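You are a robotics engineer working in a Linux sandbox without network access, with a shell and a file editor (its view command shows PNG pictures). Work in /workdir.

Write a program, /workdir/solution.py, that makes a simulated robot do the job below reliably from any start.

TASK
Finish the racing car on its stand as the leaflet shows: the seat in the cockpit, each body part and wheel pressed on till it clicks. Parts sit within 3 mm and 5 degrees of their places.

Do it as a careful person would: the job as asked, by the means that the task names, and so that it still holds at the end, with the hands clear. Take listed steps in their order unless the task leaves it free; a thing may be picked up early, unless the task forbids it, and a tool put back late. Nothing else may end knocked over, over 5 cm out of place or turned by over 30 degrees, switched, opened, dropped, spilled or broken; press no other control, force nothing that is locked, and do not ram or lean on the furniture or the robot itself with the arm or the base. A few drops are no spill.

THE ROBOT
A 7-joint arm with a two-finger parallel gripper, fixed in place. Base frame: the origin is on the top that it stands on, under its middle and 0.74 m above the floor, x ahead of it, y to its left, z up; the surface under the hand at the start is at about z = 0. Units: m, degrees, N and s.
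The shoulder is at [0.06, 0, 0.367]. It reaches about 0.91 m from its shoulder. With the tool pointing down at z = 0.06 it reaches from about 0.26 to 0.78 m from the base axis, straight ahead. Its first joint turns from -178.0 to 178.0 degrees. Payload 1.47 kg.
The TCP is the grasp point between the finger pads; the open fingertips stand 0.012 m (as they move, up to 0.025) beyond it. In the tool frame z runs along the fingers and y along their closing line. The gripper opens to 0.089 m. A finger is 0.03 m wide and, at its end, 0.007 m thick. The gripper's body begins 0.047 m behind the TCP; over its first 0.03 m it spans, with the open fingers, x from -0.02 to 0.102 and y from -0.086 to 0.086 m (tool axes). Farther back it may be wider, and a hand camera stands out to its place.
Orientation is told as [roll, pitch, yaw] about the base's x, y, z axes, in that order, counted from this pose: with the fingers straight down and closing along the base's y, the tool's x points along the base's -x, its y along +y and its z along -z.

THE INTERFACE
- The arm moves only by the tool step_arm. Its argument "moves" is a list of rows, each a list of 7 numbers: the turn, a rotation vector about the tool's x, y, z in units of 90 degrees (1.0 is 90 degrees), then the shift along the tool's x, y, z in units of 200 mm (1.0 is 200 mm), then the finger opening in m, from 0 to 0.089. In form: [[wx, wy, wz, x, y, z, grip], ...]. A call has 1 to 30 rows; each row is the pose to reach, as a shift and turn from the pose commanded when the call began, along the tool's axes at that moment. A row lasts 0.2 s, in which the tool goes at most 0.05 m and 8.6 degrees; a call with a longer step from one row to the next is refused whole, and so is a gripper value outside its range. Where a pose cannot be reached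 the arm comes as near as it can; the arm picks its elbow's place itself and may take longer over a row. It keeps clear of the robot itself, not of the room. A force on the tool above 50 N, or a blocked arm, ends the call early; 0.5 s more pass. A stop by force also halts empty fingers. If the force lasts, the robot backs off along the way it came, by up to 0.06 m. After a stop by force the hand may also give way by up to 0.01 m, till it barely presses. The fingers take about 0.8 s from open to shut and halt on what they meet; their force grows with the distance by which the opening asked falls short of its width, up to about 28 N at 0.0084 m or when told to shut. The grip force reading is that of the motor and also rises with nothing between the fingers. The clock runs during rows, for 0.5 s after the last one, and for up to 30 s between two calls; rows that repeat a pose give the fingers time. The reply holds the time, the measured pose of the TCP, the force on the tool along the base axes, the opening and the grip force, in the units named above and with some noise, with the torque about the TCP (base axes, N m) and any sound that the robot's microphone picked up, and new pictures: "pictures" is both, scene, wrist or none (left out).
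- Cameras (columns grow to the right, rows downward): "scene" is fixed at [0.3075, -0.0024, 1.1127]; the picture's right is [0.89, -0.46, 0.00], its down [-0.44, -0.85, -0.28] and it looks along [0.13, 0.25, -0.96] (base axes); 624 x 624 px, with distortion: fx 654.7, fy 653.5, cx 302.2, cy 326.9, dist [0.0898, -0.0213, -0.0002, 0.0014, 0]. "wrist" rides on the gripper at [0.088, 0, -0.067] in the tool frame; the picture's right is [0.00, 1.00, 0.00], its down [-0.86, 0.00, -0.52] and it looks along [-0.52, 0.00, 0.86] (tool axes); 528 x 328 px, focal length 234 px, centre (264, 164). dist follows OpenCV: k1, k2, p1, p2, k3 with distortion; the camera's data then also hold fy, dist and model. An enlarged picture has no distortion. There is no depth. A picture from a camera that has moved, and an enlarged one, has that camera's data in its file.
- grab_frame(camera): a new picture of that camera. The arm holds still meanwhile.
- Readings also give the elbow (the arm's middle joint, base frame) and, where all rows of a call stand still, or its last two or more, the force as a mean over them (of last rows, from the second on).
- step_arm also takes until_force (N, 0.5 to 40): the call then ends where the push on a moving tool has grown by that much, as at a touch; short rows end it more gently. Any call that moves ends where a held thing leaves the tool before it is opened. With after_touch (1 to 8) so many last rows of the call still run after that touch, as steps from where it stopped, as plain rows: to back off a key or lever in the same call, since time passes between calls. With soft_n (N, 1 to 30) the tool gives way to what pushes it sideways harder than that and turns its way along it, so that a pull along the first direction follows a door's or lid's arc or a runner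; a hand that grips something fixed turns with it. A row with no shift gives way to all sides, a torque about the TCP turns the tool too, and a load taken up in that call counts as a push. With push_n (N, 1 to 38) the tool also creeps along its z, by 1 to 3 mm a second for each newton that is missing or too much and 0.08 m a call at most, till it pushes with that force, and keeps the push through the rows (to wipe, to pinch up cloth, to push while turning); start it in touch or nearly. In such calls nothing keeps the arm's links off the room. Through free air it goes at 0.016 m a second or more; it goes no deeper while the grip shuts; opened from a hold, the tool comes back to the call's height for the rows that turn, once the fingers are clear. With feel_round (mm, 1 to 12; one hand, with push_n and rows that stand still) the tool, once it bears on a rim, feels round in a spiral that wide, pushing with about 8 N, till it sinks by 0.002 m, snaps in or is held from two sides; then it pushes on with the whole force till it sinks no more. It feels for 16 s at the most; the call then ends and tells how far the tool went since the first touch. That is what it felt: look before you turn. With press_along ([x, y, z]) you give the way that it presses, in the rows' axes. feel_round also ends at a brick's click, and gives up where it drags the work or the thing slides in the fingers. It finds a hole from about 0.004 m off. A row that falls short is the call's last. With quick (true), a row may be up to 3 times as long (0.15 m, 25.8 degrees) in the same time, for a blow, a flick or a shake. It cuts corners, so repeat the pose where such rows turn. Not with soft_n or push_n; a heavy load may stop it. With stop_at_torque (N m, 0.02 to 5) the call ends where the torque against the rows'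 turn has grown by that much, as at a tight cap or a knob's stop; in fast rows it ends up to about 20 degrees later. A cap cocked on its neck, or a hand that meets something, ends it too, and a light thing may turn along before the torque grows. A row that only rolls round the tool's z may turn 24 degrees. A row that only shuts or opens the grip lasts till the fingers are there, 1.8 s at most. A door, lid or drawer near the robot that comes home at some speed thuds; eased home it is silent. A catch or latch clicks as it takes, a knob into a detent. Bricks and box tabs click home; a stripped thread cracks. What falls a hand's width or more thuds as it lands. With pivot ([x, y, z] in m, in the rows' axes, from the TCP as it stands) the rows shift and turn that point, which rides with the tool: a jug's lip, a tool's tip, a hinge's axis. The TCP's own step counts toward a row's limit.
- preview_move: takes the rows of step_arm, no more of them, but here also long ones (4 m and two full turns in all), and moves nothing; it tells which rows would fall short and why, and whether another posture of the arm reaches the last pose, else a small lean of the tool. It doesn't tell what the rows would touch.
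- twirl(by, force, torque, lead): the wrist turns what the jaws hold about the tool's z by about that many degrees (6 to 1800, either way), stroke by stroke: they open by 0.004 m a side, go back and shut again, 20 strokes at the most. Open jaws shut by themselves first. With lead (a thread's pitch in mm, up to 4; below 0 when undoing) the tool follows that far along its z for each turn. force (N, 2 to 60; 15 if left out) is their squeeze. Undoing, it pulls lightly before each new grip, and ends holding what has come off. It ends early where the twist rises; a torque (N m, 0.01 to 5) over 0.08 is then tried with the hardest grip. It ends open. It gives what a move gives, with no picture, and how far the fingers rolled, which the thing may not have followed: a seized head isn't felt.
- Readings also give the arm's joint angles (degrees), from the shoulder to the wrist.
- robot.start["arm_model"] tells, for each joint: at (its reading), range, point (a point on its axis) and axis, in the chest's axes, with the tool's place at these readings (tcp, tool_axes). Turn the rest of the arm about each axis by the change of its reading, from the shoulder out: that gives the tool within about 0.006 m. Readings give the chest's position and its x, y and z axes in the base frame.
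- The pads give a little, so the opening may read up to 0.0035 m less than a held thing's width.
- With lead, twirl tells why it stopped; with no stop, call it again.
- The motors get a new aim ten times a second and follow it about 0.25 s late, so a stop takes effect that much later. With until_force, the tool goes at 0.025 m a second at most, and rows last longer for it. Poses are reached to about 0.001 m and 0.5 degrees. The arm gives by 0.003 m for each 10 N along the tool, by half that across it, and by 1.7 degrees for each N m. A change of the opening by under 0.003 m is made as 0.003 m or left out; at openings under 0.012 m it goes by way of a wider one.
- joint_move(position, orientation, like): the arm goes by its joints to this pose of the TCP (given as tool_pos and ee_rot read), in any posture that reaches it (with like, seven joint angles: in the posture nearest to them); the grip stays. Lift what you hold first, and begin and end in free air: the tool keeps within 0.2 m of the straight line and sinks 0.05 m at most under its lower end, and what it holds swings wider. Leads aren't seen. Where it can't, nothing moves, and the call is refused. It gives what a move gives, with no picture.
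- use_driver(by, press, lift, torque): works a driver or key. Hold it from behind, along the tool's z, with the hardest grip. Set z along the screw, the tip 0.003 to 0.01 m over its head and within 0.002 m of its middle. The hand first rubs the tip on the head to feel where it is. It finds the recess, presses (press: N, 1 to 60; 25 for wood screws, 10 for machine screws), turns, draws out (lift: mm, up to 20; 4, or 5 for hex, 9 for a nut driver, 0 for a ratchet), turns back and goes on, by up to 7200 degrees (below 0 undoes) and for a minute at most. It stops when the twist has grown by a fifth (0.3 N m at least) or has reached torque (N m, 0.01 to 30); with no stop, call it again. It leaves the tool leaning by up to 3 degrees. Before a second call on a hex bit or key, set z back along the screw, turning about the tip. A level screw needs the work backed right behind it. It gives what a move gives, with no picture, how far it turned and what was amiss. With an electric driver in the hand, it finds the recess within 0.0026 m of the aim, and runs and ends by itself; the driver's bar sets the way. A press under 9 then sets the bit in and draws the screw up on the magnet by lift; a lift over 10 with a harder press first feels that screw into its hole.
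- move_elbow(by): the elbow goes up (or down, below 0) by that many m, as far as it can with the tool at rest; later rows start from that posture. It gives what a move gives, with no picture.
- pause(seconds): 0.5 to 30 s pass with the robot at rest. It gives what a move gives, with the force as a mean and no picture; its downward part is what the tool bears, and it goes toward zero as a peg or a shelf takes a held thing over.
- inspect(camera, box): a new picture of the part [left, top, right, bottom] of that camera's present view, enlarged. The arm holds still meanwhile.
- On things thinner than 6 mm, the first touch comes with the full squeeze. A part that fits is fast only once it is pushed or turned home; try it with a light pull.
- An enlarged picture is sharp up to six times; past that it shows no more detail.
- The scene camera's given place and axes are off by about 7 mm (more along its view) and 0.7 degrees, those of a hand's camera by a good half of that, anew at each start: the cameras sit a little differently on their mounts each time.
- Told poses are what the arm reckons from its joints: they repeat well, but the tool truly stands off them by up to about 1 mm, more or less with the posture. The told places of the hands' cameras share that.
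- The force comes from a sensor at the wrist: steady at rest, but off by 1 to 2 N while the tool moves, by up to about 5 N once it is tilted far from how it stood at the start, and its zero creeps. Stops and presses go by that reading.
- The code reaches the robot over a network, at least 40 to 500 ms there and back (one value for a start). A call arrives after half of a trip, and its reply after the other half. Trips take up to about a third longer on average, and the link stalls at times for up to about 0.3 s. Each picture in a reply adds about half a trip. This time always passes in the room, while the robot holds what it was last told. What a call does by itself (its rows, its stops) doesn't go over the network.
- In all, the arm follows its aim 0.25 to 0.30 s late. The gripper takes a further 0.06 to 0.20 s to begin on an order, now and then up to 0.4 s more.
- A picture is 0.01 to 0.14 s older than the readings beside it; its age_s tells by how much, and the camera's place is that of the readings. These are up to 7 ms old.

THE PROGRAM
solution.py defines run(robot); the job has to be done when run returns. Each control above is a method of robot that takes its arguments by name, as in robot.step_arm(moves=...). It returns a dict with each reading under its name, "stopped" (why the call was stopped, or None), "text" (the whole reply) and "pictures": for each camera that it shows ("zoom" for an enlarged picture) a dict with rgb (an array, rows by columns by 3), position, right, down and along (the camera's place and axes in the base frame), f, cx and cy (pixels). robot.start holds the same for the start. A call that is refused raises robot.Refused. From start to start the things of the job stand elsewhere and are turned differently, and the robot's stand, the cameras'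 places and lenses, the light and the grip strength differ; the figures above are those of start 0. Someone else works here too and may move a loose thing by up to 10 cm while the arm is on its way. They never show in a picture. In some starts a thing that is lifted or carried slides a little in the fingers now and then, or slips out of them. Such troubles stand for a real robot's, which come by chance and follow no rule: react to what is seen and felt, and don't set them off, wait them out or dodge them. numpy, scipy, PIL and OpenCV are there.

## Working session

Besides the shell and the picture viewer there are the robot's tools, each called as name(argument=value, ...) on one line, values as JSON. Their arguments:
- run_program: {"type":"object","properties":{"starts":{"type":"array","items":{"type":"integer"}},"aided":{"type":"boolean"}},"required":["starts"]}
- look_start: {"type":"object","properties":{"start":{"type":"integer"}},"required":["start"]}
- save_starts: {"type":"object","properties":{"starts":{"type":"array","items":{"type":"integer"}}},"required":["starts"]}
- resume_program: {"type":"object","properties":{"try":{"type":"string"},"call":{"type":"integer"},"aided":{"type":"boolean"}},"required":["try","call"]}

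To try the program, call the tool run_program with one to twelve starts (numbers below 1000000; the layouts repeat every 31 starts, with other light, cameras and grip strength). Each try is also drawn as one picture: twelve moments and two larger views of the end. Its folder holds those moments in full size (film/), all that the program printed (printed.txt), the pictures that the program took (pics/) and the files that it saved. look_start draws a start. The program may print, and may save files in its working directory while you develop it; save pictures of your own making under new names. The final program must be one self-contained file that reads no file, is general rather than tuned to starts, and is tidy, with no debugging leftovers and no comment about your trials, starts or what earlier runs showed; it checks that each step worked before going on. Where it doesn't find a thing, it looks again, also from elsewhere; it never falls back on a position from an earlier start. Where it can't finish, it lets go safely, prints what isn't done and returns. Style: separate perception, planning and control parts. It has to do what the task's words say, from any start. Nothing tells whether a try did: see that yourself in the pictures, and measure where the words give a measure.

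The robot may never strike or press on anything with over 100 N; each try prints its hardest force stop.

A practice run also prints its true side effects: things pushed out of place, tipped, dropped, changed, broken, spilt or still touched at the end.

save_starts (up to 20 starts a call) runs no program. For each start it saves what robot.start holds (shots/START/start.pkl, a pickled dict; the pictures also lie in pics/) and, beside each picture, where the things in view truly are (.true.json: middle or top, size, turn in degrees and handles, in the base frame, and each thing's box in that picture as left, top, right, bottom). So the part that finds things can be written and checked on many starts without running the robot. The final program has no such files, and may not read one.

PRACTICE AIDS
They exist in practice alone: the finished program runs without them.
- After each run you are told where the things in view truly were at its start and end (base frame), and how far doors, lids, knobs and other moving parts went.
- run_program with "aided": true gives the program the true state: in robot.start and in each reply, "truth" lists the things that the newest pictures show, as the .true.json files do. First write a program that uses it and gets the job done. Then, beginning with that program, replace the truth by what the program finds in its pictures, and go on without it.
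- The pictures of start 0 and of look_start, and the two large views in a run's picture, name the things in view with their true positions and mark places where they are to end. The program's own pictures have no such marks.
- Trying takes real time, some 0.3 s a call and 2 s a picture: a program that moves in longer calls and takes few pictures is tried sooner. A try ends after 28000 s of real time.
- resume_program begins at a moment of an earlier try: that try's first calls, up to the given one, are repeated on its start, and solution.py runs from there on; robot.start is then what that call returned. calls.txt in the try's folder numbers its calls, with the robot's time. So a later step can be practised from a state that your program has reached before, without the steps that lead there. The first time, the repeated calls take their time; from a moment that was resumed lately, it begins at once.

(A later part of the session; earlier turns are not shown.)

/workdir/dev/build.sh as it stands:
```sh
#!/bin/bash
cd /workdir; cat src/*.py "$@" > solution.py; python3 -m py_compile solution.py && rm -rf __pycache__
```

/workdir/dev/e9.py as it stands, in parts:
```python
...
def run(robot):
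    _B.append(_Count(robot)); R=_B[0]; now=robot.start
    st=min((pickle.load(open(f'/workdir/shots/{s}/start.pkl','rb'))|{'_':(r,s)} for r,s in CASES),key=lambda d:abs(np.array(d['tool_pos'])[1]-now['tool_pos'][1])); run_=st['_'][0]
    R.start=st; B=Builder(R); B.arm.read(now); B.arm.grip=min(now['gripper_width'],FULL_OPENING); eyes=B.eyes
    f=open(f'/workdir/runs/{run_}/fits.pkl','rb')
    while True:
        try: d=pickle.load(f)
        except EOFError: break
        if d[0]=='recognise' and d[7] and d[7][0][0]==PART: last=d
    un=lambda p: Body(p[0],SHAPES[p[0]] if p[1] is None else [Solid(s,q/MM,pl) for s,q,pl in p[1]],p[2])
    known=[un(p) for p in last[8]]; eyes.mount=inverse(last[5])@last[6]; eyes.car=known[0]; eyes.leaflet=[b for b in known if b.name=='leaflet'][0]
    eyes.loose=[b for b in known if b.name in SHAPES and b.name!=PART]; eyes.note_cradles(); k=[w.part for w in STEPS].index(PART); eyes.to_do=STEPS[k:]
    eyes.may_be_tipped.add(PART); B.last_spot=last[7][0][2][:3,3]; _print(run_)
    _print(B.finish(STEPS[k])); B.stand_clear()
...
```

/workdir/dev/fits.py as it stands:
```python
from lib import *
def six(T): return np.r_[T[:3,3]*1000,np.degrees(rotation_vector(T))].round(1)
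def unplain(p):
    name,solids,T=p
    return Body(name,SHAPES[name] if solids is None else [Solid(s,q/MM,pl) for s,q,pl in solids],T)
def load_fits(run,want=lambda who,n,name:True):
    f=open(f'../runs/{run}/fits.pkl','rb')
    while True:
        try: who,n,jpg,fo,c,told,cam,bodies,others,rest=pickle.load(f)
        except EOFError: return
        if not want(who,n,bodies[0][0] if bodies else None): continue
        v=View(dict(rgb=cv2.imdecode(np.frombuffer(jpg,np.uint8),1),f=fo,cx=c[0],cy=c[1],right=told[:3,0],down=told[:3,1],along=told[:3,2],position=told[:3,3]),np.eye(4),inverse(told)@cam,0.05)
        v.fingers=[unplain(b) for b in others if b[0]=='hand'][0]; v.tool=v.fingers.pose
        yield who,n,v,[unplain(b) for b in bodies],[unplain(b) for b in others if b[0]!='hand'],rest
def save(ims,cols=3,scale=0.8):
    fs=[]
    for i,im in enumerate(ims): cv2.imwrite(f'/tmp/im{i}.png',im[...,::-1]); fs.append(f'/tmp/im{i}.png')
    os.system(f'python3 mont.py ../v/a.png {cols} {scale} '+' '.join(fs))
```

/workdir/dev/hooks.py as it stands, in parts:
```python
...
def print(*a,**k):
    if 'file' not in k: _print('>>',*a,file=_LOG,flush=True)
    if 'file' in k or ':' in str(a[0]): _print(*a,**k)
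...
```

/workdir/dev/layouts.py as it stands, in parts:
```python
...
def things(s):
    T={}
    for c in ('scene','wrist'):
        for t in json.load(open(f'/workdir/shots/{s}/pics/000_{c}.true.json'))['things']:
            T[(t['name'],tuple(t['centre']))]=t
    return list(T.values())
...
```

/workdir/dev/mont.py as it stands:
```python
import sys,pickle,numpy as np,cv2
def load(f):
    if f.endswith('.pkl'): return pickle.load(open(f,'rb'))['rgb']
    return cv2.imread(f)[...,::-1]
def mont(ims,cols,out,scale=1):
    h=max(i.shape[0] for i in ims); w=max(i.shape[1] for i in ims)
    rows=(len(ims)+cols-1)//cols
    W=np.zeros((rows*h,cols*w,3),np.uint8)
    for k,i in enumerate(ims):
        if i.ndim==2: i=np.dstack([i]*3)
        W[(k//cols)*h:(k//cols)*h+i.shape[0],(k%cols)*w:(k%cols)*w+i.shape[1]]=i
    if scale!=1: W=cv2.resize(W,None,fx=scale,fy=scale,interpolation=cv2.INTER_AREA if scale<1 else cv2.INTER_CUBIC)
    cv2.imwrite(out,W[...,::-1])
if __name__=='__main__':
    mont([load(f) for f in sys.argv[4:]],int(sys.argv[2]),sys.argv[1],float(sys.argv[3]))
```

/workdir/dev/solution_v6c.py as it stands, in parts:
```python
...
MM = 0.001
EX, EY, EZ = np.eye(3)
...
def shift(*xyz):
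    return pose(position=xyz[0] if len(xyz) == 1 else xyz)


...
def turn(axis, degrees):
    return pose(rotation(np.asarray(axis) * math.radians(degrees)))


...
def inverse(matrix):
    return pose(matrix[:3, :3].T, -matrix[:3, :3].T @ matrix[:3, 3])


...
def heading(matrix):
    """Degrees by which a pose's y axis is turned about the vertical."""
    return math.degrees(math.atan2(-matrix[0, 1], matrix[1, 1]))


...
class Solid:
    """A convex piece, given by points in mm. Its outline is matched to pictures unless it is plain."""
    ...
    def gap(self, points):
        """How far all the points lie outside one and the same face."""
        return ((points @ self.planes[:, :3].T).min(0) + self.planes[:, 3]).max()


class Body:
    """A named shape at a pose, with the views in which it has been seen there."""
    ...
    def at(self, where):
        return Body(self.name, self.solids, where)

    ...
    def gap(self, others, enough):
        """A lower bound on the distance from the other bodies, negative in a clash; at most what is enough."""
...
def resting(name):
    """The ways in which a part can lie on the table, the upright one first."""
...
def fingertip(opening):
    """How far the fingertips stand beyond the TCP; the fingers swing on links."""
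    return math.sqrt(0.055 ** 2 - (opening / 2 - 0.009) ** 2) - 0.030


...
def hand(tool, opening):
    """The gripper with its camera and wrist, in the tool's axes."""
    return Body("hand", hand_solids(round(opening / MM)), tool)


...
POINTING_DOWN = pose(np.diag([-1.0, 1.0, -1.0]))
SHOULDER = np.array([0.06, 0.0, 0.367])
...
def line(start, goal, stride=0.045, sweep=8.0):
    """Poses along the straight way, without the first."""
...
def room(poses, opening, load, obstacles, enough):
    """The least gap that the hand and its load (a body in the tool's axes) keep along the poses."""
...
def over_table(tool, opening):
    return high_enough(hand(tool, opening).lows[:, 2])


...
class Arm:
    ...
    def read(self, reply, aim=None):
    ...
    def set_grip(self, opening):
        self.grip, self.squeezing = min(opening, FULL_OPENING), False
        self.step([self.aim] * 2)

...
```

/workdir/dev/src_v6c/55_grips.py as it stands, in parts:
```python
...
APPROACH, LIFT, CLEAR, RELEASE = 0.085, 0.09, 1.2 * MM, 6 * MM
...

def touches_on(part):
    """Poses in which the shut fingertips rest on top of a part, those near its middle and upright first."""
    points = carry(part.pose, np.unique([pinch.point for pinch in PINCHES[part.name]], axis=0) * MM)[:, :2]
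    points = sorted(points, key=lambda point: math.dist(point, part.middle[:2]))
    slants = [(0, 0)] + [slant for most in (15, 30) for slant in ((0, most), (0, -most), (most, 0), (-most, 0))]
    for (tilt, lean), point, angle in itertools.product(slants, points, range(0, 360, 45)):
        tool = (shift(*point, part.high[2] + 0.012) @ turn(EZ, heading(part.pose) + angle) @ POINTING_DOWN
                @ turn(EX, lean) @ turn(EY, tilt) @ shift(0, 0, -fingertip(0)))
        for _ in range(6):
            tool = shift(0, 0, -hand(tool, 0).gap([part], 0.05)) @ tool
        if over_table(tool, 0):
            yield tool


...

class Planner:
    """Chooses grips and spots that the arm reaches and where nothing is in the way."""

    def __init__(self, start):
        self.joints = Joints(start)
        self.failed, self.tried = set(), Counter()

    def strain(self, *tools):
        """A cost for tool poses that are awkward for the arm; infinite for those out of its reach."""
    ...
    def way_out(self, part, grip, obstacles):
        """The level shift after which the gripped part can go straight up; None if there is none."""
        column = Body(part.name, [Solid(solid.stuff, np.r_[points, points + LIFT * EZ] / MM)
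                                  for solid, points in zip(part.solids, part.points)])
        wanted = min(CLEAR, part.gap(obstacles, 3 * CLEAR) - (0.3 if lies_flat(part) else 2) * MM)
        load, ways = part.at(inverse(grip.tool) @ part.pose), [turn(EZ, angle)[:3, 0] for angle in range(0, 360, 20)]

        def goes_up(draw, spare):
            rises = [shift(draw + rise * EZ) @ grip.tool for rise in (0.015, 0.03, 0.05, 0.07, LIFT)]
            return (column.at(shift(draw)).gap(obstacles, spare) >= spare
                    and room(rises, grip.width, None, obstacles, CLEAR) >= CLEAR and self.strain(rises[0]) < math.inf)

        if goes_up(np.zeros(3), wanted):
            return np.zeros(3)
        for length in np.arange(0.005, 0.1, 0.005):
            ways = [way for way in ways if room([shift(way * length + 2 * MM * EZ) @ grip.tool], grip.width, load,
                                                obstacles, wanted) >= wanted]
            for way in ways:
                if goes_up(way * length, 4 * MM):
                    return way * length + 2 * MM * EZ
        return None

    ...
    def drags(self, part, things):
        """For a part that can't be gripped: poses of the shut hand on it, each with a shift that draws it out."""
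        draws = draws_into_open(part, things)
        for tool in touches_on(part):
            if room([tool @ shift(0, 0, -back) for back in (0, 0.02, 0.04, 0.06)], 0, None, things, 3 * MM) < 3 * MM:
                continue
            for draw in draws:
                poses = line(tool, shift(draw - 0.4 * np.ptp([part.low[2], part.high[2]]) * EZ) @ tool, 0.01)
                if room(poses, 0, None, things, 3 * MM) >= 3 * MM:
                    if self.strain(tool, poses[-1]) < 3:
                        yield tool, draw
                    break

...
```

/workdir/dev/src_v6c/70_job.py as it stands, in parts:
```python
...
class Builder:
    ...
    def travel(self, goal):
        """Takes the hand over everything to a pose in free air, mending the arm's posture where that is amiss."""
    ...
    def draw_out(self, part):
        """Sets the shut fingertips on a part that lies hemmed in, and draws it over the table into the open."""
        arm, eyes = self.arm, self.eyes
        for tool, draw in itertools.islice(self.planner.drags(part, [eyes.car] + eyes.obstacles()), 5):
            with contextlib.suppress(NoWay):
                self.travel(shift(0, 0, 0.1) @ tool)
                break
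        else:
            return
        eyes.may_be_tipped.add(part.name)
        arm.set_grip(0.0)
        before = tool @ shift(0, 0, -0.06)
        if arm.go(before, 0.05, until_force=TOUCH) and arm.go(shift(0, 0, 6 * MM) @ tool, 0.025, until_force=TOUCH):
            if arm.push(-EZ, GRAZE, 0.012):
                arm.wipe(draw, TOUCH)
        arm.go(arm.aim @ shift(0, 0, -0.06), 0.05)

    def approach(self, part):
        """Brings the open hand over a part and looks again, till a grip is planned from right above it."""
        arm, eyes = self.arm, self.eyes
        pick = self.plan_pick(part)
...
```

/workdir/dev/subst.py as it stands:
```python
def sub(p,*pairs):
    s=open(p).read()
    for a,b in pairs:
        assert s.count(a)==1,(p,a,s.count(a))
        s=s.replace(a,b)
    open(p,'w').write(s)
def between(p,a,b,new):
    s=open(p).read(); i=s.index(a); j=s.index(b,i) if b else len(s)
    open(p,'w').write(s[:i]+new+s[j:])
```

```bash
cd /workdir; cat > /tmp/ed.py <<'EOF'
exec(open('dev/subst.py').read())
between('src/55_grips.py','def touches_on(part):','class Planner:','''def column_over(part):
    """The room that a part takes up on its way straight up."""
    return Body(part.name, [Solid(solid.stuff, np.r_[points, points + LIFT * EZ] / MM)
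                            for solid, points in zip(part.solids, part.points)])


def touches_on(part):
    """Poses in which the shut fingertips rest on top of a part, those near its middle and upright first."""
    angles, outline = heading(part.pose) + np.arange(0, 360, 45), np.concatenate(part.points) - part.middle
    ends = [outline[(outline @ turn(EZ, angle)[:3, 0]).argmax()] for angle in angles]
    points = [part.middle] + [part.middle + share * end for share in (0.35, 0.7) for end in ends]
    slants = [(0, 0)] + [slant for most in (15, 30, 45) for slant in ((0, most), (0, -most), (most, 0), (-most, 0))]
    for (tilt, lean), point, angle in itertools.product(slants, points, angles):
        tool = (shift(*point[:2], part.high[2] + 0.02) @ turn(EZ, angle) @ POINTING_DOWN
                @ turn(EX, lean) @ turn(EY, tilt) @ shift(0, 0, -fingertip(0)))
        for _ in range(6):
            tool = shift(0, 0, -hand(tool, 0).gap([part], 0.05)) @ tool
        if over_table(tool, 0):
            yield tool


def draws_into_open(part, things):
    """Level shifts by which a part would get to where it is easier to grip, the best first.

    A tall part tips rather than slides, and has to be drawn far enough to fall over."""
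    def ease(draw):
        radius = math.dist((part.middle + draw)[:2], SHOULDER[:2])
        return column.at(shift(draw)).gap(things, 0.03) - 0.3 * max(abs(radius - 0.45), 0.15)

    def gain(draw):
        return ease(draw) - ease(np.zeros(3)) - 0.2 * abs(np.linalg.norm(draw) - 1.6 * part.high[2])

    def is_free(draw):
        return part.at(shift(draw) @ part.pose).gap(things, least) >= least

    column, least, found = column_over(part), min(part.gap(things, CLEAR), CLEAR) - MM, []
    for angle in range(0, 360, 20):
        draws = list(itertools.takewhile(is_free, np.outer(np.arange(0.005, 0.1, 0.005), turn(EZ, angle)[:3, 0])))
        found += sorted(draws[2:], key=gain)[-2:]
    found.sort(key=gain, reverse=True)
    return [draw for draw in found if gain(draw) > 0.4 * gain(found[0])]


''')
sub('src/55_grips.py',('''        column = Body(part.name, [Solid(solid.stuff, np.r_[points, points + LIFT * EZ] / MM)
                                  for solid, points in zip(part.solids, part.points)])
        wanted = min(''','''        column = column_over(part)
        wanted = min('''),
('''            if room([tool @ shift(0, 0, -back) for back in (0, 0.02, 0.04, 0.06)], 0, None, things, 3 * MM) < 3 * MM:
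                continue
''','''            way_in = [tool @ shift(0, 0, -back) for back in (0, 0.02, 0.04, 0.06)]
            way_in += [shift(0, 0, rise) @ way_in[-1] for rise in (0.025, 0.05)]
            if room(way_in, 0, None, things, 3 * MM) < 3 * MM:
                continue
'''),
('if self.strain(tool, poses[-1]) < 3:','if self.strain(way_in[-1], tool, poses[-1]) < 3:'))
sub('src/70_job.py',('''            with contextlib.suppress(NoWay):
                self.travel(shift(0, 0, 0.1) @ tool)
                break
        else:
            return
        eyes.may_be_tipped.add(part.name)
        arm.set_grip(0.0)
        before = tool @ shift(0, 0, -0.06)
''','''            before = tool @ shift(0, 0, -0.06)
            with contextlib.suppress(NoWay):
                arm.set_grip(0.0)
                self.travel(shift(0, 0, 0.05) @ before)
                break
        else:
            return
        eyes.may_be_tipped.add(part.name)
'''))
EOF
python3 /tmp/ed.py; cd dev; cat > t_drag2.py <<'EOF'
from fits import *
for run,s,part,known,_ in pickle.load(open('lodged.pkl','rb')):
    part=unplain(part); known=[unplain(k) for k in known]
    P=Planner(pickle.load(open(f'../shots/{s}/start.pkl','rb')))
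    t0=time.time(); C=inverse(known[0].pose)
    print(run,six(C@part.pose),[(C[:3,:3]@d*1000).round()[:2].tolist() for d in draws_into_open(part,known)[:12]],round(time.time()-t0,1))
    for tool,draw in itertools.islice(P.drags(part,known),2): print('  tip',(C@tool@shift(0,0,fingertip(0)))[:3,3]*1000,'z',(C@tool)[:3,2],'y',(C@tool)[:3,1],(C[:3,:3]@draw*1000).round(),round(time.time()-t0,1))
    print('  end',round(time.time()-t0,1))
EOF
timeout 300 python3 t_drag2.py
```

```text
075_start23 [-35.8  98.9  20.6  29.6  -6.1 -22.6] [[-61.0, -35.0], [-56.0, -33.0], [-51.0, -61.0], [-48.0, -58.0], [-64.0, -11.0], [-59.0, -10.0]] 0.2
  end 6.0
075_start15 [-133.4  -83.6   10.1   98.2   44.2  -99.3] [[16.0, 94.0], [-17.0, 94.0], [45.0, 78.0], [16.0, 89.0], [42.0, 74.0], [-16.0, 89.0], [54.0, 45.0], [50.0, 42.0], [-48.0, 82.0], [47.0, 17.0], [-45.0, 78.0], [42.0, 15.0]] 0.2
  end 5.9
075_start29 [-35.2 -76.7  12.7  54.9 -79.5  54. ] [[-48.0, 13.0], [-2.0, -20.0], [-53.0, 14.0], [-2.0, -25.0], [-8.0, -18.0], [-6.0, -14.0], [18.0, -68.0], [-14.0, -14.0], [-35.0, -3.0], [-18.0, -9.0], [-11.0, -11.0], [20.0, -72.0]] 0.1
  tip [-54.027 -71.836  30.751] z [ 0.297 -0.642 -0.707] y [-0.297  0.642 -0.707] [-48.  13.  -0.] 2.2
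  tip [-54.202 -72.061  30.751] z [ 0.297 -0.642 -0.707] y [-0.297  0.642 -0.707] [-48.  13.  -0.] 2.2
  end 2.2
051_start23 [ 31.7 133.2  27.3 -32.2  77.5 -21.9] [[51.0, -61.0], [48.0, -57.0], [33.0, -89.0], [52.0, -30.0], [48.0, -27.0], [31.0, -85.0], [84.0, -15.0], [79.0, -14.0]] 0.1
  tip [ 50.925 138.224  62.155] z [ 0. -0. -1.] y [-0.076  0.997 -0.   ] [ 51. -61.   0.] 0.3
  tip [ 50.925 138.224  62.155] z [ 0. -0. -1.] y [-0.997 -0.076 -0.   ] [ 51. -61.   0.] 0.3
  end 0.3
049_start13 [ 47.5  -7.8  11.  121.6  -2.6 129. ] [[28.0, 28.0], [39.0, -10.0], [40.0, 3.0], [36.0, 17.0], [32.0, 32.0], [43.0, -12.0], [45.0, 4.0], [41.0, 19.0], [41.0, -29.0], [37.0, -26.0], [40.0, -57.0], [37.0, -53.0]] 0.2
  tip [ 56.522 -28.201  24.738] z [ 0. -0. -1.] y [ 0.999 -0.054  0.   ] [28. 28.  0.] 0.4
  tip [ 56.522 -28.201  24.738] z [ 0. -0. -1.] y [-0.999  0.054 -0.   ] [28. 28.  0.] 0.4
  end 0.5
049_start14 [ 50.9 -84.7  -0.    0.   -0.    3.9] [[44.0, 8.0], [44.0, -8.0], [49.0, -9.0], [49.0, 8.0], [43.0, 25.0], [39.0, 22.0], [47.0, -28.0], [52.0, -30.0], [39.0, 46.0], [42.0, 50.0], [48.0, -58.0], [51.0, -62.0]] 0.1
  tip [ 57.129 -48.827  17.799] z [ 0. -0. -1.] y [-0.067  0.998 -0.   ] [44.  8.  0.] 0.3
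  tip [ 57.129 -48.827  17.797] z [ 0. -0. -1.] y [-0.753  0.658 -0.   ] [44.  8.  0.] 0.3
  end 0.3
046_start20 [  0.9 125.7   9.2 -77.2  -0.6   1.1] [[-50.0, -0.0], [-45.0, -0.0], [-89.0, -32.0], [-56.0, -21.0], [-57.0, -48.0], [-38.0, -32.0], [45.0, 0.0], [50.0, 0.0], [47.0, -17.0], [52.0, -19.0]] 0.2
  tip [ 19.909 162.113  30.483] z [ 0. -0. -1.] y [-0.032  0.999 -0.   ] [-50.  -0.  -0.] 0.5
  tip [ 19.909 162.113  30.483] z [ 0. -0. -1.] y [-0.999 -0.032 -0.   ] [-50.  -0.  -0.] 0.6
  end 0.6
```

```bash
cd /workdir; cat > /tmp/ed.py <<'EOF'
exec(open('dev/subst.py').read())
sub('src/55_grips.py',('''        draws = list(itertools.takewhile(is_free, np.outer(np.arange(0.005, 0.1, 0.005), turn(EZ, angle)[:3, 0])))
        found += sorted(draws[2:], key=gain)[-2:]
    found.sort(key=gain, reverse=True)
    return [draw for draw in found if gain(draw) > 0.4 * gain(found[0])]
''','''        draws = itertools.takewhile(is_free, np.outer(np.arange(0.005, 0.1, 0.005), turn(EZ, angle)[:3, 0]))
        found += list(draws)[3::2]
    found.sort(key=gain, reverse=True)
    return [draw for draw in found if gain(draw) > 0.25 * gain(found[0])]
'''))
EOF
python3 /tmp/ed.py; cd dev; timeout 300 python3 t_drag2.py
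```

```text
075_start23 [-35.8  98.9  20.6  29.6  -6.1 -22.6] [[-61.0, -35.0], [-69.0, -40.0], [-52.0, -30.0], [-51.0, -61.0], [-45.0, -54.0], [-59.0, -10.0], [-78.0, -45.0], [-69.0, -12.0], [-58.0, -69.0], [-39.0, -46.0], [-49.0, -9.0], [-43.0, -25.0]] 0.2
  end 6.3
075_start15 [-133.4  -83.6   10.1   98.2   44.2  -99.3] [[45.0, 78.0], [16.0, 89.0], [-16.0, 89.0], [40.0, 69.0], [54.0, 45.0], [14.0, 79.0], [46.0, 39.0], [-14.0, 79.0], [35.0, 61.0], [61.0, 51.0], [47.0, 17.0], [-45.0, 78.0]] 0.2
  end 5.9
075_start29 [-35.2 -76.7  12.7  54.9 -79.5  54. ] [[-48.0, 13.0], [-2.0, -20.0], [-8.0, -18.0], [18.0, -68.0], [-14.0, -14.0], [-58.0, 15.0], [-18.0, -9.0], [-39.0, 10.0], [-30.0, -3.0], [5.0, -19.0], [8.0, -29.0]] 0.1
  tip [-54.027 -71.836  30.751] z [ 0.297 -0.642 -0.707] y [-0.297  0.642 -0.707] [-48.  13.  -0.] 2.2
  tip [-54.202 -72.061  30.751] z [ 0.297 -0.642 -0.707] y [-0.297  0.642 -0.707] [-48.  13.  -0.] 2.3
  end 2.3
051_start23 [ 31.7 133.2  27.3 -32.2  77.5 -21.9] [[51.0, -61.0], [52.0, -30.0], [58.0, -69.0], [45.0, -54.0], [31.0, -85.0], [43.0, -25.0], [79.0, -14.0], [89.0, -16.0], [61.0, -35.0], [39.0, -46.0], [69.0, -12.0], [35.0, -20.0]] 0.1
  tip [ 50.925 138.224  62.155] z [ 0. -0. -1.] y [-0.076  0.997 -0.   ] [ 51. -61.   0.] 0.3
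  tip [ 50.925 138.224  62.155] z [ 0. -0. -1.] y [-0.997 -0.076 -0.   ] [ 51. -61.   0.] 0.3
  end 0.3
049_start13 [ 47.5  -7.8  11.  121.6  -2.6 129. ] [[28.0, 28.0], [39.0, -10.0], [40.0, 3.0], [36.0, 17.0], [35.0, 35.0], [41.0, -29.0], [48.0, -13.0], [50.0, 4.0], [45.0, 21.0], [30.0, 3.0], [27.0, 13.0], [42.0, 42.0]] 0.2
  tip [ 56.522 -28.201  24.738] z [ 0. -0. -1.] y [ 0.999 -0.054  0.   ] [28. 28.  0.] 0.4
  tip [ 56.522 -28.201  24.738] z [ 0. -0. -1.] y [-0.999  0.054 -0.   ] [28. 28.  0.] 0.5
  end 0.5
049_start14 [ 50.9 -84.7  -0.    0.   -0.    3.9] [[49.0, -9.0], [49.0, 8.0], [43.0, 25.0], [39.0, 7.0], [52.0, -30.0], [59.0, -11.0], [59.0, 10.0], [52.0, 30.0], [39.0, 46.0], [39.0, -7.0], [43.0, -25.0], [35.0, 20.0]] 0.1
  tip [ 57.129 -48.827  17.799] z [ 0. -0. -1.] y [-0.067  0.998 -0.   ] [49. -9.  0.] 0.4
  tip [ 57.129 -48.827  17.797] z [ 0. -0. -1.] y [-0.753  0.658 -0.   ] [49. -9.  0.] 0.4
  end 0.4
046_start20 [  0.9 125.7   9.2 -77.2  -0.6   1.1] [[-50.0, -0.0], [-60.0, -0.0], [-56.0, -21.0], [-70.0, -0.0], [-47.0, -17.0], [-40.0, -0.0], [-80.0, -0.0], [-85.0, -31.0], [-66.0, -24.0], [-90.0, -0.0], [-38.0, -14.0], [-75.0, -27.0]] 0.2
  tip [ 19.909 162.113  30.483] z [ 0. -0. -1.] y [-0.032  0.999 -0.   ] [-50.  -0.  -0.] 0.6
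  tip [ 19.909 162.113  30.483] z [ 0. -0. -1.] y [-0.999 -0.032 -0.   ] [-50.  -0.  -0.] 0.6
  end 0.6
```

```bash
cd /workdir/dev; cat > t_drag3.py <<'EOF'
from fits import *
for run,s,part,known,_ in pickle.load(open('lodged.pkl','rb'))[1:2]:
    part=unplain(part); things=known=[unplain(k) for k in known]
    P=Planner(pickle.load(open(f'../shots/{s}/start.pkl','rb'))); C=inverse(known[0].pose)
    draws=draws_into_open(part,things); print(len(draws))
    for tool in touches_on(part):
        way_in = [tool @ shift(0, 0, -back) for back in (0, 0.02, 0.04, 0.06)]
        if room(way_in,0,None,things,3*MM)<3*MM: continue
        up=[shift(0, 0, rise) @ way_in[-1] for rise in (0.025, 0.05)]
        print((C@tool@shift(0,0,fingertip(0)))[:3,3]*1000,(C@tool)[:3,2],(C@tool)[:3,1],room(up,0,None,things,3*MM),P.strain(tool),P.strain(up[-1]))
        for draw in draws:
            poses=line(tool, shift(draw - 0.4 * np.ptp([part.low[2], part.high[2]]) * EZ) @ tool, 0.01)
            g={o.name:round(room(poses,0,None,[o],3*MM)*1000,1) for o in things[:2]}
            if min(g.values())>0: print('    ',(C[:3,:3]@draw*1000).round(),g,P.strain(poses[-1]))
EOF
timeout 400 python3 t_drag3.py
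```

```text
57
[-118.722  -82.804   22.616] [-0.499 -0.028 -0.866] [ 0.865  0.049 -0.5  ] 0.003 0.14321699737916838 0.0
     [ 9. 49.  0.] {'car': np.float64(2.0), 'stand': 3.0} 0.15906097442116796
[-118.722  -82.804   22.616] [-0.499 -0.028 -0.866] [-0.865 -0.049  0.5  ] 0.003 0.14302961866766922 0.0
     [ 9. 49.  0.] {'car': np.float64(2.0), 'stand': 3.0} 0.15913313767878456
[-122.42   -93.373   25.088] [-0.499 -0.028 -0.866] [-0.056  0.998  0.   ] 0.003 inf 1.7346288496346063
     [30. 52.  0.] {'car': np.float64(1.8), 'stand': 3.0} inf
     [25. 43.  0.] {'car': np.float64(0.5), 'stand': 3.0} inf
     [20. 35.  0.] {'car': 3.0, 'stand': 3.0} inf
     [23. 19.  0.] {'car': 3.0, 'stand': 3.0} inf
     [ 28. -10.   0.] {'car': np.float64(0.3), 'stand': 3.0} inf
     [ 9. 49.  0.] {'car': 3.0, 'stand': 3.0} inf
     [15. 26.  0.] {'car': 3.0, 'stand': 3.0} inf
     [19.  7.  0.] {'car': 3.0, 'stand': 3.0} inf
     [ 23. -19.   0.] {'car': 3.0, 'stand': 3.0} inf
     [20.  0.  0.] {'car': 3.0, 'stand': 3.0} inf
     [15. 13.  0.] {'car': 3.0, 'stand': 3.0} inf
[-118.722  -82.804   22.616] [-0.499 -0.028 -0.866] [-0.056  0.998  0.   ] 0.003 inf 1.7282712427013778
     [-16.  89.   0.] {'car': 3.0, 'stand': np.float64(0.9)} inf
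     [-14.  79.   0.] {'car': 3.0, 'stand': np.float64(1.5)} inf
     [-12.  69.   0.] {'car': 3.0, 'stand': np.float64(2.5)} inf
     [25. 43.  0.] {'car': np.float64(1.2), 'stand': 3.0} inf
     [-10.  59.   0.] {'car': 3.0, 'stand': 3.0} inf
     [20. 35.  0.] {'car': np.float64(0.3), 'stand': 3.0} inf
     [-9. 49.  0.] {'car': 3.0, 'stand': 3.0} inf
     [15. 26.  0.] {'car': 3.0, 'stand': 3.0} inf
     [19.  7.  0.] {'car': np.float64(2.7), 'stand': 3.0} inf
     [ 23. -19.   0.] {'car': np.float64(0.3), 'stand': 3.0} inf
     [20.  0.  0.] {'car': np.float64(2.0), 'stand': 3.0} inf
     [15. 13.  0.] {'car': 3.0, 'stand': 3.0} inf
[-123.58   -72.716   25.09 ] [-0.499 -0.028 -0.866] [-0.056  0.998  0.   ] 0.003 inf 1.660717408555577
     [31. 26.  0.] {'car': np.float64(2.9), 'stand': 3.0} inf
     [20. 35.  0.] {'car': np.float64(0.8), 'stand': 3.0} inf
     [23. 19.  0.] {'car': 3.0, 'stand': 3.0} inf
     [ 28. -10.   0.] {'car': np.float64(0.3), 'stand': 3.0} inf
     [15. 26.  0.] {'car': 3.0, 'stand': 3.0} inf
     [19.  7.  0.] {'car': 3.0, 'stand': 3.0} inf
     [ 23. -19.   0.] {'car': 3.0, 'stand': 3.0} inf
     [20.  0.  0.] {'car': 3.0, 'stand': 3.0} inf
     [15. 13.  0.] {'car': 3.0, 'stand': 3.0} inf
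```

```bash
cd /workdir; cat > /tmp/ed.py <<'EOF'
exec(open('dev/subst.py').read())
sub('src/55_grips.py',('''        draws = draws_into_open(part, things)
''','''        draws = draws_into_open(part, things)
        may_sink = 0.8 * (part.high[2] - min(rest.high[2] for rest in resting(part.name))) + 2 * MM
'''),('''shift(draw - 0.4 * np.ptp([part.low[2], part.high[2]]) * EZ) @ tool''','''shift(draw - may_sink * EZ) @ tool'''))
EOF
python3 /tmp/ed.py; cd dev; timeout 300 python3 t_drag2.py | cut -c1-150; cd ..; sed -n 593,631p runs/075_start15/log.txt | cut -c1-150 | head -20;  sed -n 177,200p runs/075_start29/log.txt | cut -c1-150
```

```text
075_start23 [-35.8  98.9  20.6  29.6  -6.1 -22.6] [[-61.0, -35.0], [-69.0, -40.0], [-52.0, -30.0], [-51.0, -61.0], [-45.0, -54.0], [-59.0, -10.0], [-7
  end 6.2
075_start15 [-133.4  -83.6   10.1   98.2   44.2  -99.3] [[45.0, 78.0], [16.0, 89.0], [-16.0, 89.0], [40.0, 69.0], [54.0, 45.0], [14.0, 79.0], [46.0, 3
  tip [-118.722  -82.804   22.616] z [-0.499 -0.028 -0.866] y [ 0.865  0.049 -0.5  ] [10. 59.  0.] 2.6
  tip [-118.722  -82.804   22.616] z [-0.499 -0.028 -0.866] y [-0.865 -0.049  0.5  ] [10. 59.  0.] 3.1
  end 3.1
075_start29 [-35.2 -76.7  12.7  54.9 -79.5  54. ] [[-48.0, 13.0], [-2.0, -20.0], [-8.0, -18.0], [18.0, -68.0], [-14.0, -14.0], [-58.0, 15.0], [-18.0, 
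  tip [-54.027 -71.836  30.751] z [ 0.297 -0.642 -0.707] y [-0.297  0.642 -0.707] [-48.  13.  -0.] 2.3
  tip [-54.202 -72.061  30.751] z [ 0.297 -0.642 -0.707] y [-0.297  0.642 -0.707] [-48.  13.  -0.] 2.3
  end 2.3
051_start23 [ 31.7 133.2  27.3 -32.2  77.5 -21.9] [[51.0, -61.0], [52.0, -30.0], [58.0, -69.0], [45.0, -54.0], [31.0, -85.0], [43.0, -25.0], [79.0, -1
  tip [ 50.925 138.224  62.155] z [ 0. -0. -1.] y [-0.076  0.997 -0.   ] [ 51. -61.   0.] 0.3
  tip [ 50.925 138.224  62.155] z [ 0. -0. -1.] y [-0.997 -0.076 -0.   ] [ 51. -61.   0.] 0.3
  end 0.3
049_start13 [ 47.5  -7.8  11.  121.6  -2.6 129. ] [[28.0, 28.0], [39.0, -10.0], [40.0, 3.0], [36.0, 17.0], [35.0, 35.0], [41.0, -29.0], [48.0, -13.0],
  tip [ 56.522 -28.201  24.738] z [ 0. -0. -1.] y [ 0.999 -0.054  0.   ] [28. 28.  0.] 0.5
  tip [ 56.522 -28.201  24.738] z [ 0. -0. -1.] y [-0.999  0.054 -0.   ] [28. 28.  0.] 0.6
  end 0.6
049_start14 [ 50.9 -84.7  -0.    0.   -0.    3.9] [[49.0, -9.0], [49.0, 8.0], [43.0, 25.0], [39.0, 7.0], [52.0, -30.0], [59.0, -11.0], [59.0, 10.0], [
  tip [ 57.129 -48.827  17.799] z [ 0. -0. -1.] y [-0.067  0.998 -0.   ] [49. -9.  0.] 0.4
  tip [ 57.129 -48.827  17.797] z [ 0. -0. -1.] y [-0.753  0.658 -0.   ] [49. -9.  0.] 0.4
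  end 0.4
046_start20 [  0.9 125.7   9.2 -77.2  -0.6   1.1] [[-50.0, -0.0], [-60.0, -0.0], [-56.0, -21.0], [-70.0, -0.0], [-47.0, -17.0], [-40.0, -0.0], [-80.0,
  tip [ 19.909 162.113  30.483] z [ 0. -0. -1.] y [-0.032  0.999 -0.   ] [-50.  -0.  -0.] 0.6
  tip [ 19.909 162.113  30.483] z [ 0. -0. -1.] y [-0.999 -0.032 -0.   ] [-50.  -0.  -0.] 0.6
  end 0.6
  DROP front wheel [ -84.98  -81.81   68.52    0.23    0.53 -179.82]
  ! travel INJECTED
>> left front wheel: INJECTED
  travel -> [ 55.92   0.44   0.42 180.     0.   -27.  ] j [52.0, -28.0, 4.0, 138.0, 3.0, 43.0, -2.0] call 869
   facing eye -0.88 gold 0.00 flipped False
   rec#157 [0.142, 0.186, 0.015] ('front wheel', [0.1357, 0.1828, 0.0105], 11.8, -0.02, 0.97)
  searched; missing []
  pick front wheel None
>> left front wheel: no grip is to be had
  travel -> [ 86.95   0.3    0.3  129.44   0.     0.  ] j [81.0, -33.0, 6.0, 152.0, 3.0, 60.0, -54.0] call 874
  travel -> [ 47.94   0.3    0.3  230.43   0.     0.  ] j [38.0, -33.0, 9.0, 152.0, 6.0, 61.0, 45.0] call 880
   facing eye -0.86 gold 0.00 flipped False
   rec#158 [0.139, 0.183, 0.015] ('front wheel', [0.1363, 0.1821, 0.0101], -132.0, 0.01, 0.96)
  searched; missing []
  pick front wheel None
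>> left front wheel: no grip is to be had
  travel -> [ 47.67   0.3    0.3  230.4    0.     0.  ] j [38.0, -33.0, 9.0, 152.0, 6.0, 61.0, 45.0] call 885
   facing eye -0.86 gold 0.00 flipped False
   rec#159 [0.139, 0.183, 0.015] ('front wheel', [0.1364, 0.1823, 0.0102], 3.3, -0.01, 0.94)
  searched; missing []
  DROP left pod [  -7.17 -111.43   78.81    0.78   -0.05  -75.22]
  ! travel INJECTED
  ! set_down INJECTED
>> left side pod: INJECTED
  travel -> [-15.45   0.44   0.42 180.    -0.   -27.  ] j [-33.0, -28.0, 15.0, 137.0, 12.0, 44.0, -9.0] call 268
   rec#49 [0.358, -0.017, 0.015] ('left pod', [0.3713, -0.0325, 0.0128], 25.2, -0.03, 1.0)
  searched; missing []
  pick left pod None
  pick left pod None
  pick left pod None
  pick left pod None
>> left side pod: no grip is to be had
  travel -> [  6.6    0.35   0.3  123.45   0.     0.  ] j [-11.0, -23.0, 17.0, 144.0, 7.0, 58.0, -63.0] call 273
   rec#50 [0.363, -0.03, 0.015] ('left pod', [0.3712, -0.0328, 0.0128], 24.6, -0.03, 1.0)
  searched; missing []
  pick left pod None
  pick left pod None
  pick left pod None
  pick left pod None
>> left side pod: no grip is to be had
  elbow [-44.0, -24.0, 22.0, 144.0, 10.0, 59.0, 48.0] [0. 0. 0. 0. 0. 0.] t: 416.3
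  travel -> [-20.5    0.35   0.3  236.38   0.     0.  ] j [-44.0, -24.0, 22.0, 144.0, 10.0, 59.0, 48.0] call 279
  forgot front wheel 51
   rec#52 [0.357, -0.039, 0.015] ('left pod', [0.3706, -0.0331, 0.013], 25.0, -0.06, 1.0)
```

```bash
cd /workdir; sed -i "s/k=\[w.part for w in STEPS\].index(PART)/k=[w.title for w in STEPS].index(TITLE)/; s/^CASES,PART=.*/CASES,PART,TITLE=[('075_start15',15)],'front wheel','left front wheel'/" dev/e9.py; dev/build.sh dev/hooks.py dev/e9.py; sed -n 862,870p runs/075_start15/calls.txt; sed -n 260,269p runs/075_start29/calls.txt
```

```text
862 1253.3 s preview_move
863 1258.7 s step_arm
864 1259.7 s step_arm
865 1261.3 s step_arm
866 1262.4 s step_arm
867 1263.6 s step_arm
868 1263.7 s preview_move
869 1267.0 s step_arm
870 1268.6 s step_arm
260 377.4 s preview_move
261 382.2 s step_arm
262 383.2 s step_arm
263 384.7 s step_arm
264 385.7 s step_arm
265 386.9 s step_arm
266 387.0 s preview_move
267 389.5 s step_arm
268 390.5 s step_arm
269 392.3 s step_arm
```

resume_program(try="075_start15", call=867, aided=true)

```text
start 15: the program ran to its end; ended at 1470 s after 116 calls; force stops 0; side effects: none; picture: runs/077_start15/film.png
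truly, at the start (base frame, m): racing seat middle [0.487, 0.4, 0.018], turned 70.0 degrees; front aerofoil middle [0.352, 0.092, 0.008], turned 40.0 degrees; nose cone middle [0.572, 0.079, 0.009], turned -10.0 degrees; left side pod middle [-0.042, 0.358, 0.012], turned 87.0 degrees; right side pod middle [0.533, 0.241, 0.012], turned -91.0 degrees; engine cowl middle [0.187, 0.106, 0.018], turned 165.0 degrees; tail spoiler middle [0.406, 0.203, 0.021], turned 125.0 degrees; yellow-ringed slick tyre middle [0.106, 0.325, 0.024], turned 0.0 degrees; red-ringed slick tyre middle [0.03, 0.325, 0.024], turned 0.0 degrees; yellow-ringed slick tyre middle [0.434, 0.325, 0.024], turned 0.0 degrees; red-ringed slick tyre middle [0.51, 0.325, 0.024], turned 0.0 degrees; car leaflet middle [0.264, 0.532, 0.133], turned -1.0 degrees
truly, at the end (base frame, m): racing seat middle [0.27, 0.25, 0.056], turned 0.0 degrees; front aerofoil middle [0.27, 0.133, 0.041], turned -1.0 degrees; nose cone middle [0.27, 0.175, 0.059], turned 0.0 degrees; left side pod middle [0.242, 0.283, 0.046], turned 0.0 degrees; right side pod middle [0.299, 0.283, 0.046], turned 0.0 degrees; engine cowl middle [0.27, 0.322, 0.068], turned 0.0 degrees; tail spoiler middle [0.27, 0.392, 0.071], turned 0.0 degrees; yellow-ringed slick tyre middle [0.136, 0.183, 0.01], turned 178.0 degrees; red-ringed slick tyre middle [0.03, 0.325, 0.024], turned 0.0 degrees; yellow-ringed slick tyre middle [0.321, 0.183, 0.05], turned -90.0 degrees; red-ringed slick tyre middle [0.51, 0.325, 0.024], turned 0.0 degrees; car leaflet middle [0.264, 0.532, 0.133], turned -1.0 degrees
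075_start15
left front wheel: no grip is to be had
left front wheel: no grip is to be had
left front wheel: no grip is to be had
left front wheel: no grip is to be had
left front wheel: no grip is to be had
False
```

```bash
cd /workdir; cut -c1-200 runs/077_start15/log.txt | head -50
```

```text
  travel -> [ 67.25   0.44   0.42 180.     0.   -27.  ] j [58.0, -27.0, 8.0, 137.0, 6.0, 43.0, -4.0] call 2
   rec#1 [-0.166, 0.336, 0.015] None
  travel -> [ 86.72   0.3    0.3  129.47   0.     0.  ] j [81.0, -32.0, 5.0, 151.0, 3.0, 61.0, -53.0] call 9
  travel -> [ 47.66   0.3    0.3  230.4    0.     0.  ] j [37.0, -33.0, 10.0, 152.0, 6.0, 61.0, 45.0] call 15
   facing eye -0.86 gold 0.00 flipped False
   rec#2 [0.139, 0.183, 0.015] ('front wheel', [0.1362, 0.1821, 0.0101], 93.2, -0.0, 0.96)
  searched; missing []
  pick front wheel None
  travel -> [ 54.35   0.23   0.15 141.17  23.37  18.81] j [47.0, -5.0, -8.0, 158.0, 21.0, 54.0, -70.0] call 21
  push 2.2 True [162.5 183.8  47.9]
   call 25 step_arm {'push_n': 6.0, 'press_along': [-0.00523596383141958, 0.49545187680757036, 0.868619607452314]}  | force: [-0.4, -0.8, 1.2] / gripper_width: 0.0 / out of reach, approached as far as
   call 26 step_arm {'push_n': 6.0, 'press_along': [-0.00523596383141958, 0.49545187680757036, 0.868619607452314]}  | force: [-0.6, -0.7, 1.2] / gripper_width: 0.0 / out of reach, approached as far as
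  wipe [10.4 59.1  0. ] 6.0 [ 163.2   184.     47.   -107.57 -113.91   29.9 ]
>> left front wheel: no grip is to be had
  elbow [67.0, -34.0, 18.0, 151.0, 12.0, 62.0, -60.0] [0. 0. 0. 0. 0. 0.] t: 1309.5
  travel -> [ 86.79   0.3    0.3  129.48   0.     0.  ] j [67.0, -34.0, 18.0, 151.0, 12.0, 62.0, -60.0] call 30
  elbow [31.0, -33.0, 15.0, 152.0, 10.0, 61.0, 42.0] [0. 0. 0. 0. 0. 0.] t: 1317.5
  travel -> [ 47.7    0.3    0.3  230.39   0.     0.  ] j [31.0, -33.0, 15.0, 152.0, 10.0, 61.0, 42.0] call 37
   facing eye -0.86 gold 0.00 flipped False
   rec#3 [0.139, 0.183, 0.015] ('front wheel', [0.1361, 0.1821, 0.0101], 47.9, -0.01, 0.96)
  searched; missing []
  pick front wheel None
  travel -> [ 54.32   0.23   0.15 141.44  23.46  18.7 ] j [41.0, -5.0, -1.0, 157.0, 21.0, 54.0, -70.0] call 43
   call 46 step_arm {'until_force': 2.2} stopped in row 13: FORCE | force: [-1.1, -0.8, 2.6] / gripper_width: 0.0
  push 2.2 True [164.  184.   46.3]
   call 47 step_arm {'push_n': 6.0, 'press_along': [0.0034906514152237313, 0.4969709332921154, 0.8677601666448286]}  | force: [-0.6, -0.7, 1.7] / gripper_width: 0.0 / out of reach, approached as far a
   call 48 step_arm {'push_n': 6.0, 'press_along': [0.0034906514152237313, 0.4969709332921154, 0.8677601666448286]}  | force: [-1.3, -3.2, 5.0] / gripper_width: 0.0
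  wipe [10.4 59.1  0. ] 6.0 [ 174.2   242.6    33.8  -108.59 -113.24   29.81]
>> left front wheel: no grip is to be had
  travel -> [ 47.72   0.3    0.3  230.39   0.     0.  ] j [32.0, -34.0, 15.0, 152.0, 9.0, 61.0, 43.0] call 53
   facing eye -0.86 gold 0.00 flipped False
   rec#4 [0.139, 0.182, 0.015] ('front wheel', [0.1358, 0.1818, 0.0101], 48.3, -0.01, 0.96)
  searched; missing []
  pick front wheel None
  travel -> [ 54.4    0.23   0.15 141.08  23.34  18.85] j [42.0, -5.0, -2.0, 158.0, 22.0, 54.0, -70.0] call 59
  push 2.2 True [162.3 183.   48. ]
   call 63 step_arm {'push_n': 6.0, 'press_along': [-0.003490651415223732, 0.49545564992864866, 0.8686262224377513]}  | force: [-0.4, -0.6, 1.1] / gripper_width: 0.0 / out of reach, approached as far 
   call 64 step_arm {'push_n': 6.0, 'press_along': [-0.003490651415223732, 0.49545564992864866, 0.8686262224377513]}  | force: [-0.4, -0.7, 1.1] / gripper_width: 0.0 / out of reach, approached as far 
  wipe [10.4 59.1  0. ] 6.0 [ 162.2   183.     48.   -107.72 -113.82   29.98]
>> left front wheel: no grip is to be had
  travel -> [ 67.36   0.44   0.42 180.    -0.   -27.  ] j [48.0, -28.0, 17.0, 137.0, 14.0, 44.0, -11.0] call 68
   rec#5 [-0.173, 0.337, 0.015] None
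  travel -> [ 86.88   0.3    0.3  129.51   0.     0.  ] j [70.0, -34.0, 16.0, 152.0, 9.0, 61.0, -58.0] call 74
  elbow [38.0, -33.0, 9.0, 152.0, 6.0, 61.0, 46.0] [0. 0. 0. 0. 0. 0.] t: 1399.0
  travel -> [ 47.72   0.3    0.3  230.36   0.     0.  ] j [38.0, -33.0, 9.0, 152.0, 6.0, 61.0, 46.0] call 81
   facing eye -0.86 gold 0.00 flipped False
   rec#6 [0.139, 0.182, 0.015] ('front wheel', [0.1356, 0.1815, 0.0101], -177.1, 0.01, 0.96)
  searched; missing []
  pick front wheel None
  travel -> [ 54.34   0.23   0.15 141.44  23.46  18.7 ] j [48.0, -5.0, -9.0, 158.0, 20.0, 54.0, -69.0] call 87
```

```bash
cd /workdir; sed -i "s/^CASES,PART,TITLE=.*/CASES,PART,TITLE=[('075_start29',29)],'left pod','left side pod'/" dev/e9.py; dev/build.sh dev/hooks.py dev/e9.py; grep "call 25 " runs/077_start15/log.txt | cut -c100-
```

```text
8619607452314]}  | force: [-0.4, -0.8, 1.2] / gripper_width: 0.0 / out of reach, approached as far as the arm can: row 1 (row 1: the arm would meet the robot's body; short by 0.0 m and 0.0 degrees)
```

resume_program(try="075_start29", call=265, aided=true)

```text
start 29: the program ran to its end; ended at 599 s after 74 calls; force stops 0; side effects: none; picture: runs/078_start29/film.png
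truly, at the start (base frame, m): racing seat middle [0.314, -0.112, 0.018], turned -29.0 degrees; front aerofoil middle [0.356, 0.047, 0.008], turned -28.0 degrees; nose cone middle [0.373, -0.168, 0.009], turned 24.0 degrees; left side pod middle [0.243, 0.082, 0.012], turned -14.0 degrees; right side pod middle [0.703, -0.244, 0.012], turned -69.0 degrees; engine cowl middle [0.281, -0.043, 0.018], turned -83.0 degrees; tail spoiler middle [0.548, -0.114, 0.021], turned 50.0 degrees; yellow-ringed slick tyre middle [0.375, 0.155, 0.024], turned -45.0 degrees; red-ringed slick tyre middle [0.322, 0.208, 0.024], turned -45.0 degrees; yellow-ringed slick tyre middle [0.607, -0.077, 0.024], turned -45.0 degrees; red-ringed slick tyre middle [0.661, -0.131, 0.024], turned -45.0 degrees
truly, at the end (base frame, m): racing seat middle [0.438, -0.015, 0.056], turned -45.0 degrees; front aerofoil middle [0.357, 0.053, 0.008], turned -28.0 degrees; nose cone middle [0.372, -0.169, 0.009], turned 24.0 degrees; left side pod middle [0.362, -0.039, 0.013], turned -147.0 degrees; right side pod middle [0.482, -0.011, 0.046], turned -45.0 degrees; engine cowl middle [0.281, -0.043, 0.018], turned -83.0 degrees; tail spoiler middle [0.548, -0.114, 0.021], turned 50.0 degrees; yellow-ringed slick tyre middle [0.375, 0.155, 0.024], turned -45.0 degrees; red-ringed slick tyre middle [0.322, 0.208, 0.024], turned -45.0 degrees; yellow-ringed slick tyre middle [0.607, -0.077, 0.024], turned -45.0 degrees; red-ringed slick tyre middle [0.661, -0.131, 0.024], turned -46.0 degrees; car leaflet middle [0.651, 0.113, 0.133], turned -51.0 degrees; gear spacer middle [0.129, 0.274, 0.004], turned -45.0 degrees
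075_start29
left side pod: no grip is to be had
left side pod: no grip is to be had
left side pod: no grip is to be had
left side pod: no grip is to be had
left side pod: no grip is to be had
False
```

```bash
cd /workdir; sed -e "s/'press_along': \[[^]]*\]//" runs/078_start29/log.txt | cut -c1-220 | grep -v "pick left pod None" | head -50; cd dev; timeout 60 python3 mont.py ../v/a.png 3 0.8 $(ls ../runs/078_start29/o0*.jpg | head -6)
```

```text
  elbow [-27.0, -29.0, 19.0, 138.0, 15.0, 44.0, -11.0] [0. 0. 0. 0. 0. 0.] t: 391.5
  travel -> [ -6.06   0.44   0.42 180.    -0.   -27.  ] j [-27.0, -29.0, 19.0, 138.0, 15.0, 44.0, -11.0] call 4
   rec#1 [0.36, -0.022, 0.015] ('left pod', [0.3711, -0.0326, 0.0128], 25.1, -0.02, 1.0)
  searched; missing []
  travel -> [  4.31   0.32   0.15  24.23 -27.36  12.31] j [-6.0, 6.0, 24.0, 144.0, -31.0, 55.0, -118.0] call 10
  push 2.2 False [365.4  -5.2  44.1]
>> left side pod: no grip is to be had
  elbow [-15.0, -23.0, 20.0, 143.0, 9.0, 58.0, -64.0] [0. 0. 0. 0. 0. 0.] t: 429.6
  travel -> [  6.61   0.35   0.3  123.47   0.     0.  ] j [-15.0, -23.0, 20.0, 143.0, 9.0, 58.0, -64.0] call 18
   rec#2 [0.363, -0.031, 0.015] ('left pod', [0.3713, -0.0339, 0.0128], 24.5, -0.03, 1.0)
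  searched; missing []
  elbow [15.0, 20.0, 11.0, 132.0, -35.0, 70.0, -109.0] [0. 0. 0. 0. 0. 0.] t: 449.3
  travel -> [  6.86   0.32   0.14  27.34 -39.97  20.67] j [15.0, 20.0, 11.0, 132.0, -35.0, 70.0, -109.0] call 25
  push 2.2 False [367.4  -1.1  42.2]
>> left side pod: no grip is to be had
  travel -> [-20.69   0.35   0.3  236.39   0.     0.  ] j [-15.0, -22.0, -5.0, 144.0, -2.0, 58.0, 58.0] call 32
   rec#3 [0.357, -0.039, 0.015] ('left pod', [0.3711, -0.0346, 0.013], 24.9, -0.05, 1.0)
  searched; missing []
  travel -> [  6.75   0.32   0.14  26.88 -40.14  20.35] j [14.0, 19.0, 12.0, 132.0, -35.0, 70.0, -108.0] call 39
  push 2.2 False [367.7  -2.2  42.1]
>> left side pod: no grip is to be had
  travel -> [ -7.23   0.44   0.42 180.    -0.   -27.  ] j [-5.0, -27.0, -2.0, 138.0, -2.0, 43.0, 1.0] call 46
   rec#4 [0.36, -0.021, 0.015] ('left pod', [0.3707, -0.0334, 0.0126], 21.8, -0.01, 0.98)
  searched; missing []
  travel -> [  4.15   0.32   0.15  27.4  -26.63  13.81] j [17.0, 6.0, 0.0, 143.0, -28.0, 55.0, -118.0] call 52
   call 55 step_arm {'until_force': 2.2} stopped in row 30: FORCE | force: [-0.4, -0.2, 0.8] / gripper_width: 0.0
  push 2.2 True [366.8  -5.   43.2]
   call 56 step_arm {'push_n': 6.0, }  | force: [-1.1, 1.6, 5.8] / mean force: [-1.14, 1.62, 5.54] / gripper_width: 0.0
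   call 57 step_arm {'push_n': 6.0, }  | force: [1.0, -3.8, 6.7] / gripper_width: 0.0
  wipe [-25.   43.3   0. ] 6.0 [ 343.     37.9    23.4   -34.02 -164.8    44.5 ]
>> left side pod: no grip is to be had
  travel -> [  6.6    0.35   0.3  123.5    0.     0.  ] j [7.0, -22.0, -0.0, 144.0, -0.0, 58.0, -56.0] call 61
  forgot aerofoil 5
   rec#6 [0.364, -0.031, 0.015] ('left pod', [0.3723, -0.032, 0.013], 35.4, -0.04, 1.0)
   rec#7 [0.36, 0.056, 0.015] ('aerofoil', [0.3583, 0.053, 0.0], -28.3, 1.0, 0.91)
  searched; missing []
  travel -> [  7.58   0.31   0.14  17.19 -42.99  13.3 ] j [19.0, 15.0, 11.0, 139.0, -40.0, 66.0, -111.0] call 68
  push 2.2 False [362.6  -0.4  42.2]
>> left side pod: no grip is to be had
== left side pod False call 72 t 596.4
  travel -> [ 7.58  0.32  0.28 30.    0.    0.  ] j [13.0, -27.0, -5.0, 150.0, -3.0, 56.0, -148.0] call 74
```

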